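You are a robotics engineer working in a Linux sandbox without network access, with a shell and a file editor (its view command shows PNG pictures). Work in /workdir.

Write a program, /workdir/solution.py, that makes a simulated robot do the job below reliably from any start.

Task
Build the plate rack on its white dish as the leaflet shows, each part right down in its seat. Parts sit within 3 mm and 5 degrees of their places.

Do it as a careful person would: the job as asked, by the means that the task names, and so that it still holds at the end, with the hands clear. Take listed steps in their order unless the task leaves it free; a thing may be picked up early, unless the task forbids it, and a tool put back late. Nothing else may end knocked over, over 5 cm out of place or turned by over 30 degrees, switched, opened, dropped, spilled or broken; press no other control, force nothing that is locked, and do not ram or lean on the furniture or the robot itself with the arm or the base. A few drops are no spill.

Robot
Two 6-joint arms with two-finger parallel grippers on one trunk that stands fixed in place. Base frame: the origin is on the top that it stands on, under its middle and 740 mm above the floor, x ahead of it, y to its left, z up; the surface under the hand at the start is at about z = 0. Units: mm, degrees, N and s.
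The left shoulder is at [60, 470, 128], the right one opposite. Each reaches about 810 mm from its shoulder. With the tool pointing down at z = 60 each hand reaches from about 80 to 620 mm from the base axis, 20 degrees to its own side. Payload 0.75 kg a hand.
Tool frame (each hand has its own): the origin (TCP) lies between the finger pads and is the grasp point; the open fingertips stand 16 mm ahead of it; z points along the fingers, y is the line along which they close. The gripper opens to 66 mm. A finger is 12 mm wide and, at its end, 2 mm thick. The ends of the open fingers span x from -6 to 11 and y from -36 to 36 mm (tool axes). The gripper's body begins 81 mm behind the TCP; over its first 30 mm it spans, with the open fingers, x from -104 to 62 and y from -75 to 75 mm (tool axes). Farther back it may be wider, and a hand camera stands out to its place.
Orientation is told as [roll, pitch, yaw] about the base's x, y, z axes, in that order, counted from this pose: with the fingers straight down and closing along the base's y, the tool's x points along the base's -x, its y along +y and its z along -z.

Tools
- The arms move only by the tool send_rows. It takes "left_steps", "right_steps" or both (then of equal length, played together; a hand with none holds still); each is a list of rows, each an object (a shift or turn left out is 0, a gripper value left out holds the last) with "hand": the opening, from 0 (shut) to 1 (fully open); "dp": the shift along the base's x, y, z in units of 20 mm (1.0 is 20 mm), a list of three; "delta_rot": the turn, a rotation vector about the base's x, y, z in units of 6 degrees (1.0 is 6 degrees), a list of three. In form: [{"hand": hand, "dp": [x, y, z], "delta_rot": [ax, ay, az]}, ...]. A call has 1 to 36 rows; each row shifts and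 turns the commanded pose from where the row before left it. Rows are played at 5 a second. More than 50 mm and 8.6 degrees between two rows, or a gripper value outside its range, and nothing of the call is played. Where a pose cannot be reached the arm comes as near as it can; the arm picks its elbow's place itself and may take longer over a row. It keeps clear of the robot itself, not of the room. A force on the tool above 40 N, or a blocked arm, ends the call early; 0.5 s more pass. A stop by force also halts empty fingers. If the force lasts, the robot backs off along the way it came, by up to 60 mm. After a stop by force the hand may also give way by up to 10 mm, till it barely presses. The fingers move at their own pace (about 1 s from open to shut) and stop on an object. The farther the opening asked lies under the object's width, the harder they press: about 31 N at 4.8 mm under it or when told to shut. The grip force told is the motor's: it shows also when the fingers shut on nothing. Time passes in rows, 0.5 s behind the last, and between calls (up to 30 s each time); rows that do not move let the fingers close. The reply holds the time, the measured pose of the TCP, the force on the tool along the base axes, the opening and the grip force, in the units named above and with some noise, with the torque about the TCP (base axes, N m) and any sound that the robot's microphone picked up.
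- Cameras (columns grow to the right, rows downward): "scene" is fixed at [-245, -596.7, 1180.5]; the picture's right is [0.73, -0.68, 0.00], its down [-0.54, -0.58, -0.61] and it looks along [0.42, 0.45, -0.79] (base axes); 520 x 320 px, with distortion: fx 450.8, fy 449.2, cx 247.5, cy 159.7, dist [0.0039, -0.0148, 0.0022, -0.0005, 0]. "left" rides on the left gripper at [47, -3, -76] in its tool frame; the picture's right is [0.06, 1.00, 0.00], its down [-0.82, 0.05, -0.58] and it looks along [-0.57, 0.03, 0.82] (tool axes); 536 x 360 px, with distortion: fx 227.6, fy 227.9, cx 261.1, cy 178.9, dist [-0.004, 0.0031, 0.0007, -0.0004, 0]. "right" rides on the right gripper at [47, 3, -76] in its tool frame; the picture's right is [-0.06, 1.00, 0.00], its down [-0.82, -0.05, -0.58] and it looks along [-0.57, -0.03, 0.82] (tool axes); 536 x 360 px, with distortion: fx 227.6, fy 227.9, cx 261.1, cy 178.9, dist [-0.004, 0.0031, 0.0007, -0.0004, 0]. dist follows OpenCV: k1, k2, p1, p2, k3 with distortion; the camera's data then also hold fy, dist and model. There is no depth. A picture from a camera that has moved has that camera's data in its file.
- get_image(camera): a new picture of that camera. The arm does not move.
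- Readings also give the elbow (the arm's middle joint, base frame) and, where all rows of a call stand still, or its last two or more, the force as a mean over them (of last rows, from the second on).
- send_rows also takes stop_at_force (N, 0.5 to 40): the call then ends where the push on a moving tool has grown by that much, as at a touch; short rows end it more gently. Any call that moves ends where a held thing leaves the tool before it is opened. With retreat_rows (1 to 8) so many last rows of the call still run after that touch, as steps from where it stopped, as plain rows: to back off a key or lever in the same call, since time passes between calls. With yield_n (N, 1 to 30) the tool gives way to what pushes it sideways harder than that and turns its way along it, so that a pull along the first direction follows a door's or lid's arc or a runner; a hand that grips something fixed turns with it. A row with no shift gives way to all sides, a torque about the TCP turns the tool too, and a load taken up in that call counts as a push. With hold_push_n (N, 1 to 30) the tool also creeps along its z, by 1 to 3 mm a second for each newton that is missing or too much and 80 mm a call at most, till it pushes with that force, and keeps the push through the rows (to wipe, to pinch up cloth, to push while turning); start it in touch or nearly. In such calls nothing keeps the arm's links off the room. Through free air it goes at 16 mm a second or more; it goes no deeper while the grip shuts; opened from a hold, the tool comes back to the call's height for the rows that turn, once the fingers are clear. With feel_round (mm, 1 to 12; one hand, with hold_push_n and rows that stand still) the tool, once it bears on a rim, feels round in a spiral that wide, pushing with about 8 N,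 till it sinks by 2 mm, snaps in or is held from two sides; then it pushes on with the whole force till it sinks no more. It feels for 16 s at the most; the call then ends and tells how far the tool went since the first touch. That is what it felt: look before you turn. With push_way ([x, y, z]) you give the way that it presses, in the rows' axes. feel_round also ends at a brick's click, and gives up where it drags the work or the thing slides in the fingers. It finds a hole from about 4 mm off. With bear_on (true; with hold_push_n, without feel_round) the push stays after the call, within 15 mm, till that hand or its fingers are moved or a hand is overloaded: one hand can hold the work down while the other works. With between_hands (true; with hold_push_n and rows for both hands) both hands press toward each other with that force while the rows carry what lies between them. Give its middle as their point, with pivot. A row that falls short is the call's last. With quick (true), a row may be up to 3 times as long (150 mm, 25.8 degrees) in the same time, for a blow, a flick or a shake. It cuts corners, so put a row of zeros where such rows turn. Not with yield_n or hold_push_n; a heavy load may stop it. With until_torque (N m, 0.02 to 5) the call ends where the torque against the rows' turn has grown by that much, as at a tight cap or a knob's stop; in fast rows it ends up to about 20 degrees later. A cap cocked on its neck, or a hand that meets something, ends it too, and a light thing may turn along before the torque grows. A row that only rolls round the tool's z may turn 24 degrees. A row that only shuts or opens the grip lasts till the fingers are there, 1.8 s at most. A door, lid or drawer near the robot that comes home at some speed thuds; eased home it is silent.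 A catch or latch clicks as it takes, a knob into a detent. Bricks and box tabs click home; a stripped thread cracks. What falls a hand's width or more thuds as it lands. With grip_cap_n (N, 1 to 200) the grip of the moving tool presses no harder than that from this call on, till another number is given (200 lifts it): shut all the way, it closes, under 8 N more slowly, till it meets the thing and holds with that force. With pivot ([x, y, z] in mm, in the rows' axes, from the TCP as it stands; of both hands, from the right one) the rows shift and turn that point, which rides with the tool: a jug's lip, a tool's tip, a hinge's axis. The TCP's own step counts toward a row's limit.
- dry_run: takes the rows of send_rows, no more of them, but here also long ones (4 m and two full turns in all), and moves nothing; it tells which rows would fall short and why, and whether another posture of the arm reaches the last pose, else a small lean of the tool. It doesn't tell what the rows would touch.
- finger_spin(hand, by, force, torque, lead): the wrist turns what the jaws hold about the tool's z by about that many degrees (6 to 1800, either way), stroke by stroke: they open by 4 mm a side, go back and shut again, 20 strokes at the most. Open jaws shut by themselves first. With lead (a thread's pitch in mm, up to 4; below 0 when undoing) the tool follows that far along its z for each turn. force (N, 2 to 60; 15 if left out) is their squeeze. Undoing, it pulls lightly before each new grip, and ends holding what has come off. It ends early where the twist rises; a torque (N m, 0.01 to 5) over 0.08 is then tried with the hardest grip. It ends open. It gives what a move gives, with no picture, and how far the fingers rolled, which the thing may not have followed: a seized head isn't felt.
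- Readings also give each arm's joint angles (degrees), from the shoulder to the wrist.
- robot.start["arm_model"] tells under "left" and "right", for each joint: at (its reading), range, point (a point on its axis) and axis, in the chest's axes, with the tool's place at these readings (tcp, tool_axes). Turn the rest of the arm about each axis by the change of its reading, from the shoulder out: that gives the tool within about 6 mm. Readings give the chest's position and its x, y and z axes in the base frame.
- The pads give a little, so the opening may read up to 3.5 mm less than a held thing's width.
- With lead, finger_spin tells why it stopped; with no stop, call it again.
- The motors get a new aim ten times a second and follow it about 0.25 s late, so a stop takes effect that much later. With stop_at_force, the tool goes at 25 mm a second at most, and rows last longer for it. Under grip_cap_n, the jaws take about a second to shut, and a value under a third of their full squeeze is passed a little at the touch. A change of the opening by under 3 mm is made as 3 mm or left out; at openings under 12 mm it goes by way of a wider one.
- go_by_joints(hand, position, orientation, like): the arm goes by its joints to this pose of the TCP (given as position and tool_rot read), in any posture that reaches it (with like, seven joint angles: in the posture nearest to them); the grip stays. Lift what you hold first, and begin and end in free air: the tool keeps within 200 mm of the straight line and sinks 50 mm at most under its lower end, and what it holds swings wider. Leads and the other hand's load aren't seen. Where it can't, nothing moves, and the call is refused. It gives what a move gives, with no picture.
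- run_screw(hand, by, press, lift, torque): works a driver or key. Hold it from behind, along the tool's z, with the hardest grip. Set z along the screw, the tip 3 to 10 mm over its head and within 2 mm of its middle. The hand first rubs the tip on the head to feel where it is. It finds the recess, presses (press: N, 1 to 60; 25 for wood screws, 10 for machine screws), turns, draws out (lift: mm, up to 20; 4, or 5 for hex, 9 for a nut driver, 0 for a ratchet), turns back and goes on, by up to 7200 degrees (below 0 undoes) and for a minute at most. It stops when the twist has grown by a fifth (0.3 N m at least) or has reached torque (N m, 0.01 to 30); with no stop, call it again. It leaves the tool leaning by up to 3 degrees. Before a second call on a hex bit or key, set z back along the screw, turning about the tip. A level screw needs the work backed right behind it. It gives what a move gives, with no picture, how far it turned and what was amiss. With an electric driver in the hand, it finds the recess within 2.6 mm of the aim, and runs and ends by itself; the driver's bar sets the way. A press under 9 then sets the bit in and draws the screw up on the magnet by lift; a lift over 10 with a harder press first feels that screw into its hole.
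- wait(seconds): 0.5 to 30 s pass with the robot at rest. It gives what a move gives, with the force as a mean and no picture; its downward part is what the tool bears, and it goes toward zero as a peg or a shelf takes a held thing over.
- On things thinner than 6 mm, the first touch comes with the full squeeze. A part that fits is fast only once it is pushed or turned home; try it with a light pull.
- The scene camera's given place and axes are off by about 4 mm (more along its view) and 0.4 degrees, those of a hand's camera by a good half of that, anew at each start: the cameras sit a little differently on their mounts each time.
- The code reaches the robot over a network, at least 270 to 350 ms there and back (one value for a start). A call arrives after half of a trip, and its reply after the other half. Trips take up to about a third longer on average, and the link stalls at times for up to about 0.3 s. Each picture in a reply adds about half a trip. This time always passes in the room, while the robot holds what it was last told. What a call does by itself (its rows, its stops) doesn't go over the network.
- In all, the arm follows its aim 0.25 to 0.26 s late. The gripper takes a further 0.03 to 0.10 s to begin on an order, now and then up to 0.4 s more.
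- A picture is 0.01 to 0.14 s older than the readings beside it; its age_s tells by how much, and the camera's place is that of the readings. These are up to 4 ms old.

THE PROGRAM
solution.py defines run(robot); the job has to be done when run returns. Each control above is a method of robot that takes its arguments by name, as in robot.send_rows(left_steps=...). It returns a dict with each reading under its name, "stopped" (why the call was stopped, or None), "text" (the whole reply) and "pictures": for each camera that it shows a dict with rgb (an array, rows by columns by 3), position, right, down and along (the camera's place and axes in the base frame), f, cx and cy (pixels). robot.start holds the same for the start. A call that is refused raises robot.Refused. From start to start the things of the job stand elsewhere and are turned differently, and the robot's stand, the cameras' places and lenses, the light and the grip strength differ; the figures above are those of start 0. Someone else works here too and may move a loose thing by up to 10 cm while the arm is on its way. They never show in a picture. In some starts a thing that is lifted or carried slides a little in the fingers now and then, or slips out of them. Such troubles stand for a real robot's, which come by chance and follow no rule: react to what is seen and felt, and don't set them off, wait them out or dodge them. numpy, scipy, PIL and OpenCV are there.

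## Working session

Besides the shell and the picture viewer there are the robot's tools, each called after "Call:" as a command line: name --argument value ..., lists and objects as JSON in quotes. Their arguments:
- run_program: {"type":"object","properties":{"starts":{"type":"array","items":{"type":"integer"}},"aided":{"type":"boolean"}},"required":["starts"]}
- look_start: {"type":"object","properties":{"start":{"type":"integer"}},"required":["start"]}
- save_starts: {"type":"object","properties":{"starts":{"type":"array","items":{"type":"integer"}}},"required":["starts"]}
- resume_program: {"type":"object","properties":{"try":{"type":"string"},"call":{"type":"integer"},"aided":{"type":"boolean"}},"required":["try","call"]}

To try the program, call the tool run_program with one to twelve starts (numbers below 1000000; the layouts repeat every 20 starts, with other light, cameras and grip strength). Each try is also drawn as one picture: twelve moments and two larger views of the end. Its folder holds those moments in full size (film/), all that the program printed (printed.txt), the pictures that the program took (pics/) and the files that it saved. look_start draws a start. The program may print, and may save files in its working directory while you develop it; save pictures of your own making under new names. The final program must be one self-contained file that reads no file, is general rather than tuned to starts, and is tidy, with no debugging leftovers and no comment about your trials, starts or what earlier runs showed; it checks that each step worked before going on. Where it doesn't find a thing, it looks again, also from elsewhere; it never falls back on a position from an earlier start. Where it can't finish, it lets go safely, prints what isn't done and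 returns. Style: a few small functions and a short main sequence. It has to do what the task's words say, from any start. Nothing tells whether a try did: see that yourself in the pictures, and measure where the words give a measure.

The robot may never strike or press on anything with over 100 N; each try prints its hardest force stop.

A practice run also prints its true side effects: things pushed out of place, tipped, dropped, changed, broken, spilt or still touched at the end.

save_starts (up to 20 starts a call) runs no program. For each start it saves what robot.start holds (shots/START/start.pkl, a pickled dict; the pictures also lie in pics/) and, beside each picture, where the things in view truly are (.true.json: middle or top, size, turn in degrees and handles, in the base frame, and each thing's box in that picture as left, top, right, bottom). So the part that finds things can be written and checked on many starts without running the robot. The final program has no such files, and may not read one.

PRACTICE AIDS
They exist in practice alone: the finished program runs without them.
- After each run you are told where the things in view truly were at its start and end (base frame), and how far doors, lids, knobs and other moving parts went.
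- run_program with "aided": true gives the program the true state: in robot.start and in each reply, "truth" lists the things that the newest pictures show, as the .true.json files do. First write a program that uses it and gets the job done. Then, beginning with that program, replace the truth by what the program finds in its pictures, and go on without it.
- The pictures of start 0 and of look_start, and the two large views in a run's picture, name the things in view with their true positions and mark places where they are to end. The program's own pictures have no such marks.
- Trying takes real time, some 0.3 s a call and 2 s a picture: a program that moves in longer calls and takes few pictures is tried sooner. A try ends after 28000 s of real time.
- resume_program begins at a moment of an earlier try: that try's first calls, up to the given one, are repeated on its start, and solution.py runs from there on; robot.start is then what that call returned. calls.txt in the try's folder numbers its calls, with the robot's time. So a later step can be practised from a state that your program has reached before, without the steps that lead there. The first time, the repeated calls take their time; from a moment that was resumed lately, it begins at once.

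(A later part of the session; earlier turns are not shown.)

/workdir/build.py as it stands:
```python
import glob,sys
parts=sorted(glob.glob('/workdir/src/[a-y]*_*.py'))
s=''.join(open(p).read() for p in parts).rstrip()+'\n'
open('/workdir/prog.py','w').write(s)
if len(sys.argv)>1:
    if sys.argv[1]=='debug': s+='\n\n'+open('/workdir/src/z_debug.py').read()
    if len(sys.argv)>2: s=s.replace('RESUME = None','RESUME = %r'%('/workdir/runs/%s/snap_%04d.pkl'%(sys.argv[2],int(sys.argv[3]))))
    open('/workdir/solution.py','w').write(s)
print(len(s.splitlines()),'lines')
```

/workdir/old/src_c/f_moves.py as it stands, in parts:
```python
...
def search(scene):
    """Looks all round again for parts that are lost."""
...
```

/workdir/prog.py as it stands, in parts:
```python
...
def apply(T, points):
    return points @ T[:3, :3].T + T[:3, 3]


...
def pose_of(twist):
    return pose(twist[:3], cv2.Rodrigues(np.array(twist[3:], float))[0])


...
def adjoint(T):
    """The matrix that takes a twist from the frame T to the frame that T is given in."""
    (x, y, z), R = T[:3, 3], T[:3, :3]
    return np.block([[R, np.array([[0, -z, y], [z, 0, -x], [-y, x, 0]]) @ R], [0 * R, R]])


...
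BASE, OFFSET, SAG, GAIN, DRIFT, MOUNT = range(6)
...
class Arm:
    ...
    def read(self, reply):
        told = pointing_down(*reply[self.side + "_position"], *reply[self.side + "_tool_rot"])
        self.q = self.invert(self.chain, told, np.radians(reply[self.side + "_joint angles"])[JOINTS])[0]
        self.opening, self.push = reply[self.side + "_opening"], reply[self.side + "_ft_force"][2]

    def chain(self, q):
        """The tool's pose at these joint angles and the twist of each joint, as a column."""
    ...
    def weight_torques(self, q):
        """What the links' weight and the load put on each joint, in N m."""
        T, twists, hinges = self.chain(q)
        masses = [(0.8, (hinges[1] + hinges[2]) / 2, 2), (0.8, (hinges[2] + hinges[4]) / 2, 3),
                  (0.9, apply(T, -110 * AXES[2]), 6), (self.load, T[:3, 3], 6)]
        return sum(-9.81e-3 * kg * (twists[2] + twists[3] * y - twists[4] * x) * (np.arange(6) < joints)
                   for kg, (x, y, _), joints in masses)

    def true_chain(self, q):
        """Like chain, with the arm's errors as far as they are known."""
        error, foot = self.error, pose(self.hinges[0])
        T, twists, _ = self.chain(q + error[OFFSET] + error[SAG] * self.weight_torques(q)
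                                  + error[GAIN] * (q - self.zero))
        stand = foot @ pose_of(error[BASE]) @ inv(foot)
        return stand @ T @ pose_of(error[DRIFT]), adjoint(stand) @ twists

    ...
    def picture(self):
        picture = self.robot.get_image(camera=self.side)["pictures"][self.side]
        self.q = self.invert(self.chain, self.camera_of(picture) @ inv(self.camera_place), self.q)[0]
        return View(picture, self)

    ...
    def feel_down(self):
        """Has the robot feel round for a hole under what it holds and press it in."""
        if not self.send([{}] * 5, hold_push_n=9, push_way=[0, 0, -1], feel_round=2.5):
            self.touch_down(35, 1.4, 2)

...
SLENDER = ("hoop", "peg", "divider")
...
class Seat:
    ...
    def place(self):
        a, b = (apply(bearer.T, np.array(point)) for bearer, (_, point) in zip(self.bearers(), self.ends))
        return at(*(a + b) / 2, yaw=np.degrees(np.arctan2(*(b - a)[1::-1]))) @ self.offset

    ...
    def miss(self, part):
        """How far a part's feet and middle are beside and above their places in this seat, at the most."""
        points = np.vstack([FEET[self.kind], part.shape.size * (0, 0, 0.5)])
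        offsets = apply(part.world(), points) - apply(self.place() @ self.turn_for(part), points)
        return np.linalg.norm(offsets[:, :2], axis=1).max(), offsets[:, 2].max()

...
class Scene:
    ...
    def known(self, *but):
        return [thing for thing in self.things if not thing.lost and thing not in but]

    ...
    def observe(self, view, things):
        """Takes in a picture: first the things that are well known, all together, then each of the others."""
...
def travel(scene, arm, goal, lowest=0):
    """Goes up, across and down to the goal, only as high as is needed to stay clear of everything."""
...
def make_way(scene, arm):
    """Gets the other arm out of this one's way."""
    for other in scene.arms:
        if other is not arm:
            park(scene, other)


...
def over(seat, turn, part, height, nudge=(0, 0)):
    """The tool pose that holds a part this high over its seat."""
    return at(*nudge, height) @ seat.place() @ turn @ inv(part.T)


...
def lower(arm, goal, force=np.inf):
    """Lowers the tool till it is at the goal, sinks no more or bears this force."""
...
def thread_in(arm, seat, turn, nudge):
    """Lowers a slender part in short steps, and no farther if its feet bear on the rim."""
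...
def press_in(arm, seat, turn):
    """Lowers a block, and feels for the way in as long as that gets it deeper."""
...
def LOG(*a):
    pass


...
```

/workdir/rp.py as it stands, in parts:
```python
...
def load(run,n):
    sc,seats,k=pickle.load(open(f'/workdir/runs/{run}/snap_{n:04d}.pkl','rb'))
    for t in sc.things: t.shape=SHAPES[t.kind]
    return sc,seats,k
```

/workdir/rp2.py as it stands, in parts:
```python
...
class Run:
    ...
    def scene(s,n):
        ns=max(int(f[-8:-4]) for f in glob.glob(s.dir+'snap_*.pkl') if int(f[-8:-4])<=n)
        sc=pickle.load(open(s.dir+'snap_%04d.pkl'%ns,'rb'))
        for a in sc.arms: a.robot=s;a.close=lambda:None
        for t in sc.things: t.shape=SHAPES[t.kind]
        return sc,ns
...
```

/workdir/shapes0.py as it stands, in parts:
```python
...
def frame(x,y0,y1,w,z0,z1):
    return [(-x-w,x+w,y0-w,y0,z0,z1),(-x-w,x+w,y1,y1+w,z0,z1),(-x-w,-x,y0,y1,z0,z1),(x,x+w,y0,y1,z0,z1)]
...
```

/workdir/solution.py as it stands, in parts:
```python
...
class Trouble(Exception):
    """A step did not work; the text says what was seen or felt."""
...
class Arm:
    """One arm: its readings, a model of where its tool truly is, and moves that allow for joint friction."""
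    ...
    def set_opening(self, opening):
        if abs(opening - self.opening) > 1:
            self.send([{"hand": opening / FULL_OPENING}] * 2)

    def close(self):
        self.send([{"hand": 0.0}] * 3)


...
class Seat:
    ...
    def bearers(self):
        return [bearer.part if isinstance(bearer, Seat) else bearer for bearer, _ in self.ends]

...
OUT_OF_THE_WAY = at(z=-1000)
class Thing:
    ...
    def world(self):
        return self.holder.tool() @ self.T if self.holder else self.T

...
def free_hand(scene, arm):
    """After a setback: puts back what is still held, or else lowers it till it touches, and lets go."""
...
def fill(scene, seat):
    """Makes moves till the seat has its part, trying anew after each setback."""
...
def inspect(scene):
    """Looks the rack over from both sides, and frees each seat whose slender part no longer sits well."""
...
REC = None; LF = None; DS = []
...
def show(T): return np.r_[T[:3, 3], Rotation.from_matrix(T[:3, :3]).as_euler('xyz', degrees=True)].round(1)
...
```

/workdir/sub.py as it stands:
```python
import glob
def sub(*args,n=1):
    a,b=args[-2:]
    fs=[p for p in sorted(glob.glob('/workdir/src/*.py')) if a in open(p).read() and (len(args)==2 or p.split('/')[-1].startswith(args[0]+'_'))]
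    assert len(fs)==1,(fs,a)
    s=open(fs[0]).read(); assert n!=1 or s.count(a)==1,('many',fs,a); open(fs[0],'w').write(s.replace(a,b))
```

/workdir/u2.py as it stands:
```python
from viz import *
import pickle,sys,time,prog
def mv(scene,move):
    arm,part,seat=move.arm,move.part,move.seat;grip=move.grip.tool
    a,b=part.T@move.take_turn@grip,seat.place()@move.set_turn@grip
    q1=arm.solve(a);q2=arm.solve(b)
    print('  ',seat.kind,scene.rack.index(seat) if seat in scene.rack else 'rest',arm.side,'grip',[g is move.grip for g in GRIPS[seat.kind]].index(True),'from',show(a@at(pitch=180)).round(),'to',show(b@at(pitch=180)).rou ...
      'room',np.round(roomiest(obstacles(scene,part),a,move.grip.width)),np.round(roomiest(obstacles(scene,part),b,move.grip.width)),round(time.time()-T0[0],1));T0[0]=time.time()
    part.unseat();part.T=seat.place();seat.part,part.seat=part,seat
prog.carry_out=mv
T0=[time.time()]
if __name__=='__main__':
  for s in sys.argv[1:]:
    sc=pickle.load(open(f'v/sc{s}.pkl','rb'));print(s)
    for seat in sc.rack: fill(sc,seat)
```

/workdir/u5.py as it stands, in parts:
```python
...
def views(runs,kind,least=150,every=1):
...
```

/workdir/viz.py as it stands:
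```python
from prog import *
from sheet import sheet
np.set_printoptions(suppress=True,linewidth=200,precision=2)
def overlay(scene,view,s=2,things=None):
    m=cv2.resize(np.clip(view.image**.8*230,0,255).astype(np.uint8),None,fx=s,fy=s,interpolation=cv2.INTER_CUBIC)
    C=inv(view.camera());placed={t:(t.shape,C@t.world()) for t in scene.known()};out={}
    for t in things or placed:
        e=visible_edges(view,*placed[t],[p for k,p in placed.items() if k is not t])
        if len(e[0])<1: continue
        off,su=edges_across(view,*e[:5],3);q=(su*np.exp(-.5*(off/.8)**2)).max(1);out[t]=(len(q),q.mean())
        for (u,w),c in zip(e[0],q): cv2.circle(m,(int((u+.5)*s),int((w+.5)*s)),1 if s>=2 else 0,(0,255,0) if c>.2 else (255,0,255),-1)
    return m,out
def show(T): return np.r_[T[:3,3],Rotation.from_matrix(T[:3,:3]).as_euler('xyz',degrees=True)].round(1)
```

```bash
cd /workdir; export OMP_NUM_THREADS=1; cp -r src old/src_h; cat > e8.py <<'E'
from sub import sub
sub('f','''def views_from(scene, spots):''','''def glance(scene, arm):
    view = arm.picture()
    scene.observe(view, scene.known())
    return view


def views_from(scene, spots):''')
sub('f','''            make_way(scene, arm)
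            travel(scene, arm, goal, 190)
            views.append(arm.picture())
            scene.observe(views[-1], scene.known())
''','''            try:
                make_way(scene, arm)
                travel(scene, arm, goal, 190)
                views.append(glance(scene, arm))
            except Trouble as trouble:
                print(f"A view is left out: {trouble}.")
''')
sub('f','''    places = [thing.T] + [seat.place()''','''    near = [] if views else [glance(scene, arm) for arm in scene.arms]
    places = [thing.T] + [seat.place()''')
sub('f','''        views, spots = views_from(scene, spots[:4]), spots[4:]''','''        views, spots = near + views_from(scene, spots[:4]), spots[4:]''')
sub('f','PARKED = (200, 400, 280, 0, 10, 0)','PARKED = (240, 440, 280, 0, 10, 0)')
sub('f','''    """Points on the leaning leaflet, and 5 mm under the tops of dish, board and table, in the board's frame."""''',
'''    """Points on walls and leaflet, and 5 mm under the tops of dish, board and table, in the board's frame."""''')
sub('f','''    return np.vstack([np.c_[x, y, tops - 5], np.c_[229 + 0.6 * up, along, up]])
''','''    room = box_points((-250, 420), (WALL, WALL), (0, 440)), box_points((420, 420), (-600, WALL), (0, 440))
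    return np.vstack([np.c_[x, y, tops - 5], np.c_[229 + 0.6 * up, along, up], *room])
''')
sub('f','''def furniture_points():''','''def box_points(*spans):
    return np.mgrid[[slice(low, high + 1, 20) for low, high in spans]].reshape(3, -1).T


def furniture_points():''')
sub('a','BOARD_TOP = 16.0\n','BOARD_TOP, WALL = 16.0, 575\n')
sub('b','''    return np.reshape(fingers + [(-104, 62, -75, 75, -240, -81), (30, 72, -25, 25, -120, -66)], (-1, 3, 2))''',
'''    body = [(-104, 62, -75, 75, -160, -81), (-55, 55, -55, 55, -240, -160), (30, 72, -25, 25, -120, -66)]
    return np.reshape(fingers + body, (-1, 3, 2))''')
sub('d','''        T, twists, _ = self.chain(q + error[OFFSET] + error[SAG] * self.weight_torques(q)
                                  + error[GAIN] * (q - self.zero))''','''        T, twists, hinges = self.chain(q + error[OFFSET] + error[SAG] * self.weight_torques(q)
                                       + error[GAIN] * (q - self.zero))''')
sub('d','''pose_of(error[DRIFT]), adjoint(stand) @ twists
''','''pose_of(error[DRIFT]), adjoint(stand) @ twists, apply(stand, np.array(hinges))
''')
sub('d','''        T, joints = self.true_chain(q)''','''        T, joints, _ = self.true_chain(q)''')
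sub('d','''        return q if there and np.degrees(room.min()) > margin else None''',
'''        off_the_wall = self.true_chain(q)[2][:, 1].max() < WALL - 55
        return q if there and off_the_wall and np.degrees(room.min()) > margin else None''')
sub('d','''"""The readings at which the tool truly is at the goal, or None if that is not well within reach."""''',
'''"""The readings at which the tool truly is at the goal; None if that is out of reach or near the wall."""''')
sub('g','''def lower(arm, goal, force=np.inf):''','''def lower(arm, goal):''')
sub('g','''till it is at the goal, sinks no more or bears this force.''','''till it is at the goal, sinks no more or bears on something.''')
sub('g','''< 0.8 or arm.push > force:''','''< 0.8 or arm.push > 5:''')
sub('g','''    """Lowers a slender part in short steps, and no farther if its feet bear on the rim."""
    for depth in (2, 5.5, 9):''','''    """Lowers the held part in short steps, and no farther once it bears on something."""
    for depth in np.arange(2, min(seat.depth - 2, 18), 3.5):''')
sub('g','''    lower(arm, over(seat, turn, arm.held, 0.7), 5)''','''    lower(arm, over(seat, turn, arm.held, 0.7))''')
sub('g','''    """Lowers a block, and feels for the way in as long as that gets it deeper."""
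    part, above = arm.held, np.inf
    lower(arm, over(seat, turn, part, -2))
    while seat.depth and 3.5 < seat.miss(part)[1] < above - 2:
        above = seat.miss(part)[1]
        arm.feel_down()
        LOG('felt', np.round(seat.miss(part), 1))
''','''    """Feels for a block's way in as long as that gets it deeper, and presses it home."""
    part, above = arm.held, np.inf
    while seat.depth and 3.5 < seat.miss(part)[1] < above - 2:
        above = seat.miss(part)[1]
        arm.feel_down()
        LOG('felt', np.round(seat.miss(part), 1))
    if seat.miss(part)[1] < 3.5:
        lower(arm, over(seat, turn, part, -1.5))
''')
sub('g','''        if part.kind in SLENDER and seat.depth > 11:
            thread_in(arm, seat, turn, nudge)
        else:
            press_in(arm, seat, turn)
''','''        thread_in(arm, seat, turn, nudge)
        if part.kind not in SLENDER:
            press_in(arm, seat, turn)
''')
E
python e8.py && python build.py; cat u8.py; grep -n "seat.depth > 11" -r old/src_h | head -2
```

```text
1604 lines
from u2 import *
import json
def layout(s):
    sc=pickle.load(open('v/sc0.pkl','rb'));tr=json.load(open(f'shots/{s}/pics/000_scene.true.json'))['things']
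    sc.dish.T=sc.board=at(305.5,0,16)
    g=lambda n:[x for x in tr if x['name']==n]
    K=lambda k:[t for t in sc.things if t.kind==k]
    for k,n,dy in (('bar','cross bar',0),('rail','long rail',0),('cup','cutlery cup',-90)):
        assert len(g(n))==len(K(k)),(s,k)
        for t,x in zip(K(k),g(n)): t.T=at(*x['centre'],yaw=x['yaw']+dy)@at(z=-t.shape.size[2]/2)
    for k,n in (('hoop','plate hoop'),('peg','glass peg'),('divider','cup divider')):
        c=np.array([x['centre'] for x in g(n)]);st=K(k+' stand')[0];assert len(c)==len(K(k)),(s,k)
        yaw=g(n)[0]['yaw']+(90 if k=='hoop' else 0)
        if k=='peg': d=c[c[:,1].argmax()]-c[c[:,1].argmin()];yaw=np.degrees(np.arctan2(d[1],d[0]))
        st.T=at(*c.mean(0)[:2],16,yaw=yaw)
        for p in K(k): p.T=p.seat.place()
    return sc
out=[]
def mv2(scene,move):
    part,seat=move.part,move.seat;a=part.T@move.take_turn@move.grip.tool
    out.append('%s%s%s%d/%.0f'%(seat.kind[0],scene.rack.index(seat) if seat in scene.rack else 'R',move.arm.side[0],[g is move.grip for g in GRIPS[seat.kind]].index(True),roomiest(obstacles(scene,part),a,move.grip.width)[0]))
    part.unseat();part.T=seat.place();seat.part,part.seat=part,seat
prog.carry_out=mv2
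if __name__=='__main__':
  for s in sys.argv[1:]:
    out.clear()
    try:
        sc=layout(s)
        for seat in sc.rack:
            while not seat.part: mv2(sc,next_move(sc,seat))
    except (Trouble,AssertionError) as e: out.append(repr(e))
    print(s,' '.join(out),flush=True)
old/src_h/g_skills.py:180:        if part.kind in SLENDER and seat.depth > 11:
```

```bash
cd /workdir; export OMP_NUM_THREADS=1; cat > e9.py <<'E'
from sub import sub
sub('c','''    spots = np.mgrid[60:660:5, -580:580:5, 0:1].reshape(3, -1).T @ into_camera[:3, :3].T
''','''    spots = np.mgrid[60:660:5, -580:580:5, 0:1].reshape(3, -1).T
    spots = spots[(spots[:, 0] < 540) | (abs(spots[:, 1]) > 200)] @ into_camera[:3, :3].T
''')
sub('c','''"""Of all places and turns on the table near the camera, those that put these samples on their colours."""''',
'''"""Of all places near the camera, but for the leaflet's, and all turns: those that put samples on their colours."""''')
E
python e9.py; python build.py; (time python u8.py 0 1 2 3 4 5 6 7 8 9 > v/a.txt 2>&1) 2>&1 | grep real & python u8.py 11 12 13 15 16 17 18 19 > v/b.txt 2>&1; wait; cat v/a.txt v/b.txt; cat rp2.py
```

```text
1605 lines
real	3m30.143s
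0 b0l1/8 b1l0/7 r2l0/5 r3l3/8 h4l0/8 h5l0/8 h6l0/8 h7l0/8 h8l0/8 h9l0/7 p13r0/8 p10l0/8 p13r0/8 p11l0/8 p12r0/8 p13r0/8 c14r0/8 d15r0/8
1 b0l1/8 b1l3/8 r2l0/5 r3l3/8 h4l0/8 h5l0/8 h6l0/8 h7l0/8 h8l0/8 h9l0/7 p13r0/8 p10l0/8 p13r0/8 p11l0/8 p12r0/8 p13r0/8 c14r0/8 d15r0/8
2 b0l1/8 b1l0/8 r2l0/5 r3l3/8 h4l0/8 h5l0/8 h6l0/8 h7l0/8 h8l0/8 h9l0/7 p13r0/8 p10l0/8 p13r0/8 p11l0/8 p12r0/8 p13r0/8 c14r0/8 d15r0/8
3 b0l1/8 b1l0/8 r2l0/5 r3l3/8 h4l0/8 h5l0/8 h6l0/8 h7l0/8 h8l0/8 h9l0/7 p13r0/8 p10l0/8 p13r0/8 p11l0/8 p12r0/8 p13r0/8 c14r0/8 d15r0/8
4 b0l1/8 b1l3/7 r2l0/5 r3l3/8 h4l0/8 h5l0/8 h6l0/8 h7l0/8 h8l0/8 h9l0/7 p13r0/8 p10l0/8 p13r0/8 p11l0/8 p12r0/8 p13r0/8 c14r0/8 d15r0/8
5 b0l1/8 b1l0/8 r2l0/5 r3l3/8 h4l0/8 h5l0/8 h6l0/8 h7l0/8 h8l0/8 h9l0/7 p13r0/8 p10l0/8 p13r0/8 p11l0/8 p12r0/8 p13r0/8 c14r0/8 d15r0/8
6 b0l1/8 b1l0/8 r2l0/5 r3l3/8 h4l0/8 h5l0/8 h6l0/8 h7l0/8 h8l0/8 h9l0/7 p13r0/8 p10l0/8 p13r0/8 p11l0/8 p12r0/8 p13r0/8 c14r0/8 d15r0/8
7 b0l9/3 b1l0/8 r2l0/5 r3l3/8 h4l0/8 h5l0/8 h6l0/8 h7l0/8 h8l0/8 h9l0/7 p13r0/8 p10l0/8 p13r0/8 p11l0/8 p12r0/8 p13r0/8 c14r0/8 d15r0/8
8 b0l1/8 b1l0/8 r2l0/5 r3l3/8 h4l0/8 h5l0/8 h6l0/8 h7l0/8 h8l0/8 h9l0/7 p13r0/8 p10l0/8 p13r0/8 p11l0/8 p12r0/8 p13r0/8 c14r0/8 d15r0/8
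9 b0l1/8 b1l0/8 r2l0/5 r3l3/8 h4l0/8 h5l0/8 h6l0/8 h7l0/8 h8l0/8 h9l0/7 p13r0/8 p10l0/8 p13r0/8 p11l0/8 p12r0/8 p13r0/8 c14r0/8 d15r0/8
11 b0l1/8 b1l0/8 r2l0/5 r3l3/8 h4l0/8 h5l0/8 h6l0/8 h7l0/8 h8l0/8 h9l0/7 p13r0/8 p10l0/8 p13r0/8 p11l0/8 p12r0/8 p13r0/8 c14r0/8 d15r0/8
12 b0l1/8 b1l0/8 r2r0/7 r3r0/8 h4l0/8 h5l0/8 h6l0/8 h7l0/8 h8l0/8 h9l0/7 p13r0/8 p10l0/8 p13r0/8 p11l0/8 p12r0/8 p13r0/8 c14r0/8 d15r0/8
13 b0l1/8 b1l3/5 r2l0/5 r3l3/8 h4l0/8 h5l0/8 h6l0/8 h7l0/8 h8l0/8 h9l0/7 p13r0/8 p10l0/8 p13r0/8 p11l0/8 p12r0/8 p13r0/8 c14r0/8 d15r0/8
15 b0l1/8 b1l0/8 r2l0/5 r3l3/8 h4l0/8 h5l0/8 h6l0/8 h7l0/8 h8l0/8 h9l0/7 p13r0/8 p10l0/8 p13r0/8 p11l0/8 p12r0/8 p13r0/8 c14r0/8 d15r0/8
16 b0l1/8 b1l0/8 r2l0/5 r3l3/8 h4l0/8 h5l0/8 h6l0/8 h7l0/8 h8l0/8 h9l0/7 p13r0/8 p10l0/8 p13r0/8 p11l0/8 p12r0/8 p13r0/8 c14r0/8 d15r0/8
17 b0l1/8 b1l3/7 r2l0/5 r3l3/8 h4l0/8 h5l0/8 h6l0/8 h7l0/8 h8l0/8 h9l0/7 p13r0/8 p10l0/8 p13r0/8 p11l0/8 p12r0/8 p13r0/8 c14r0/8 d15r0/8
18 b0l1/8 b1l0/8 r2l0/5 r3l3/8 h4l0/8 h5l0/8 h6l0/8 h7l0/8 h8l0/8 h9l0/7 p13r0/8 p10l0/8 p13r0/8 p11l0/8 p12r0/8 p13r0/8 c14r0/8 d15r0/8
19 b0l1/8 b1l0/8 r2r1/3 r3l0/8 h4l0/8 h5l0/8 h6l0/8 h7l0/8 h8l0/8 h9l0/7 p13r0/8 p10l0/8 p13r0/8 p11l0/8 p12r0/8 p13r0/8 c14r0/8 d15r0/8
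"""replay of recorded looks of one move through the present tracker"""
from viz import *
import prog,pickle,glob,re,sys,time,types,os,warnings
warnings.simplefilter('ignore')
NAMES = dict(bar='cross bar', rail='long rail', hoop='plate hoop', peg='glass peg', cup='cutlery cup', divider='cup divider')
class Run:
    def __init__(s,run):
        s.run=run;s.dir=f'/workdir/runs/{run}/';s.rec=pickle.load(open(s.dir+'rec.pkl','rb'))
        s.log=[l.rstrip() for l in open(s.dir+'log.txt') if l[:4].strip().isdigit()]
        s.first=1
        idx=[i for i,(n,kw,o) in enumerate(s.rec,1) if n=='get_image']
        fs=sorted(glob.glob(s.dir+'pics/*.png'),key=lambda f:int(f.split('/')[-1].split('_')[0]))
        s.pics=dict(zip(idx,fs[-len(idx):]));s.ds={e['n']:e for e in pickle.load(open(s.dir+'ds.pkl','rb'))}
        s.moves=[(int(l[:4]),k) for k,l in enumerate(s.log) if '=== move' in l]
    def get_image(s,camera):
        p=dict(s.rec[s.n-1][2]['pictures'][camera]);p['rgb']=cv2.imread(s.pics[s.n])[:,:,::-1].copy();return {'pictures':{camera:p}}
    def sync(s,sc,n):
        s.n=n
        for k in range(n-1,-1,-1):
            if s.rec[k][0]=='send_rows':
                for a in sc.arms: a.read(s.rec[k][2])
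                return
    def err(s,sc,t):
        tr=s.rec[s.n-1][2].get('truth');tr=tr['things'] if isinstance(tr,dict) else tr or []
        D=at(305.5,0,16)@inv(sc.dish.T);c=apply(D@t.world(),t.shape.size*(0,0,.5))
        return min([c-x['centre'] for x in tr if x['name']==NAMES[t.kind]] or [c*np.nan],key=np.linalg.norm)
    def scene(s,n):
        ns=max(int(f[-8:-4]) for f in glob.glob(s.dir+'snap_*.pkl') if int(f[-8:-4])<=n)
        sc=pickle.load(open(s.dir+'snap_%04d.pkl'%ns,'rb'))
        for a in sc.arms: a.robot=s;a.close=lambda:None
        for t in sc.things: t.shape=SHAPES[t.kind]
        return sc,ns
    def play(s,n,cb=None):
        """yields (n, scene, part, phase, trouble) after each look of the move that began at call n"""
        k=[k for m,k in s.moves if m==n][0];sc,ns=s.scene(n)
        if ns!=n: return
        w=s.log[k].split();kind=w[4];arm=sc.arms[w[-3]=='right']
        phase=None;cnt=0;part=None;seat=sc.rack[int(w[5])] if w[5].isdigit() else None
        for l in s.log[k+1:]:
            m=int(l[:4]);w=l.split()
            if 'SETBACK' in l or 'next_move' in l or 'inspect' in l: break
            if w[2]=='>':
                phase=w[3];cnt=0;s.sync(sc,m+(w[3]=='grasp'))
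                if phase=='grasp':
                    held=next((T for j in sorted(s.ds) if j>m for kd,T,h,ip,_ in s.ds[j]['things'] if h),None)
                    if held is None: return
                    j=min(j for j in s.ds if j>m and any(x[2] for x in s.ds[j]['things']));inh=inv(s.ds[j]['tool'])@held
                    turn=min(turns_of(kind),key=lambda u:np.linalg.norm(inv(arm.tool())@part.T@u-inh))
                    grip=min(GRIPS[kind],key=lambda g:np.linalg.norm(twist_of(inv(arm.tool())@part.T@turn@g.tool)*(1,1,1,100,100,100)))
                    arm.move=Move(arm,part,turn,grip,seat,None);prog.grasp(sc,arm.move)
                if phase=='let_go':
                    sc.put(part,part.world(),spread(1,1),part);arm.held,arm.load,arm.move=None,0.,None
                    if seat is None: return
                    sc.put_in(part,seat)
            elif w[2]=='look':
                s.sync(sc,m);e=s.ds[m]
                if part is None:
                    T=[T for kd,T,h,ip,_ in e['things'] if ip]
                    if not T: return
                    part=min([t for t in sc.known() if t.kind==kind],key=lambda t:np.linalg.norm((t.T-T[0])[:3,3]))
                shift=1.3 if phase=='lift' else e.get('shift',{'approach':[2,.3,.3],'lift':[1],'insert':[1,.2,.2,.5,1,1,.2,.2,.5,1,1]+[.5]*50,'let_go':[0]}[phase][cnt]);cnt+=1
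                tr=None
                try: prog.look(sc,arm,part,shift)
                except Trouble as t: tr=t
                yield m,sc,part,phase,tr
                if tr: return
if __name__=='__main__':
    r=Run(sys.argv[1])
    for n in map(int,sys.argv[2:]):
        for m,sc,part,phase,tr in r.play(n):
            print(m,phase,part.kind,show(part.T),'err',r.err(sc,part).round(1),' '.join(t.kind[:3]+('' if t.matched else '?')+str(t.samples) for t in sc.known() if t.samples>=12),tr or '')
```

```bash
cd /workdir; python - <<'E'
import glob,re,pickle,numpy as np
for f in sorted(glob.glob('runs/*/log.txt')):
    L=open(f).read().splitlines();mv=''
    for i,l in enumerate(L):
        if '=== move' in l: mv=' '.join(l.split()[4:7]);ph=''
        if re.search(r' > (lift|insert|approach|grasp)',l): ph=l.split()[-1]
        if ('!!' in l and 'left the tool' in l) or ('SETBACK' in l and 'left the fingers' in l):
            n=int(l.split()[0]);
            try:
                R=pickle.load(open(f.replace('log.txt','rec.pkl'),'rb'));o=R[n-1][2];s='left' if 'left_steps' in R[n-1][1] else 'right';p=o.get(s+'_position');rows=len(R[n-1][1].get(s+'_steps',[]))
            except Exception: p=rows=None
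            nxt=[x for x in L[i:] if ' look ' not in x and 'true' in x][:1]
            print(f.split('/')[1],n,mv,ph,p,re.findall(r'row \d+',l),rows,re.sub(' +',' ',nxt[0][nxt[0].index('true'):]) if nxt else '')
E
ls runs | grep -c start; for f in runs/*/log.txt; do grep -H -c 'has slipped' $f; done | grep -v ':0'
```

```text
014_start7 182  insert [303.7, -16.4, 134.2] ['row 5'] 5 
017_start14 659 cup 14 right insert [272.4, -218.4, 175.3] ['row 11'] 20 true [ 235. -286. 59.] yaw -58.0 tilt 0 err [-0.8 -0.9 -0.5]
017_start14 742 hoop 9 left insert [314.6, 107.2, 227.1] ['row 5'] 36 
018_start24 653 hoop 8 left insert [304.4, 87.8, 143.6] [] 6 
018_start27 313 hoop 5 left insert [281.9, 381.0, 107.5] ['row 4'] 6 
018_start36 123 rail 3 right lift [493.9, -28.7, 89.6] ['row 12'] 13 true [492. -3. 34.] yaw -90.0 tilt 0 err [ 1.2 0.1 -0.2]
022_start53 114 rail 3 right lift [492.3, -22.3, 85.7] ['row 10'] 13 true [492. -2. 34.] yaw -90.0 tilt 0 err [ 1.3 -0.3 0.4]
67
```

```bash
cd /workdir; export OMP_NUM_THREADS=1; cat > inj.py <<'E'


# staged drops (practice only)
PLAN = {}; ARMED = []; COUNT = {}
_follow = Arm.follow
def _fol(arm, path):
    if not ARMED: return _follow(arm, path)
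    part = ARMED.pop(); _follow(arm, path[:max(2, int(part * len(path)))])
    LOG('!! STAGED DROP', arm.held.kind, show(arm.held.world())); print('staged drop', arm.held.kind, REC.n)
    arm.set_opening(min(66, arm.opening + 12)); arm.close()
    raise Trouble('the held thing left the tool')
Arm.follow = _fol
def staged(name):
    f = globals()[name]
    def g(scene, arm, *a):
        k = arm.held.kind
        if name == 'lift': COUNT[k] = COUNT.get(k, 0) + 1
        if k in PLAN and PLAN[k][:2] == (COUNT[k], name): ARMED.append(PLAN.pop(k)[2])
        return f(scene, arm, *a)
    globals()[name] = g
staged('lift'); staged('insert')
CHANCES = dict(hoop=(.6, 6), peg=(1, 6), cup=(.25, 1), divider=(.7, 1))
def build(scene):
    rng = np.random.default_rng(int(abs(sum(REC.start['left_position'])) * 10))
    for k, (p, n) in CHANCES.items():
        if rng.random() < p:
            ph = 'lift' if rng.random() < .4 else 'insert'
            PLAN[k] = (int(rng.integers(1, n + 1)), ph, rng.uniform(.7, 1) if ph == 'lift' else rng.uniform(.1, 1))
    LOG('PLAN', PLAN)
    for seat in scene.rack:
        if None in seat.bearers(): continue
        try: fill(scene, seat)
        except Impasse as e:
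            LOG('IMPASSE', e); print('IMPASSE', REC.n, e)
            for a in scene.arms:
                if a.move: free_hand(scene, a)
            for t in scene.things:
                if t.lost: t.lost, t.T = False, OUT_OF_THE_WAY
    inspect(scene)
E
python build.py debug; cat inj.py >> solution.py; python -c "import solution"
```

```text
1712 lines
```

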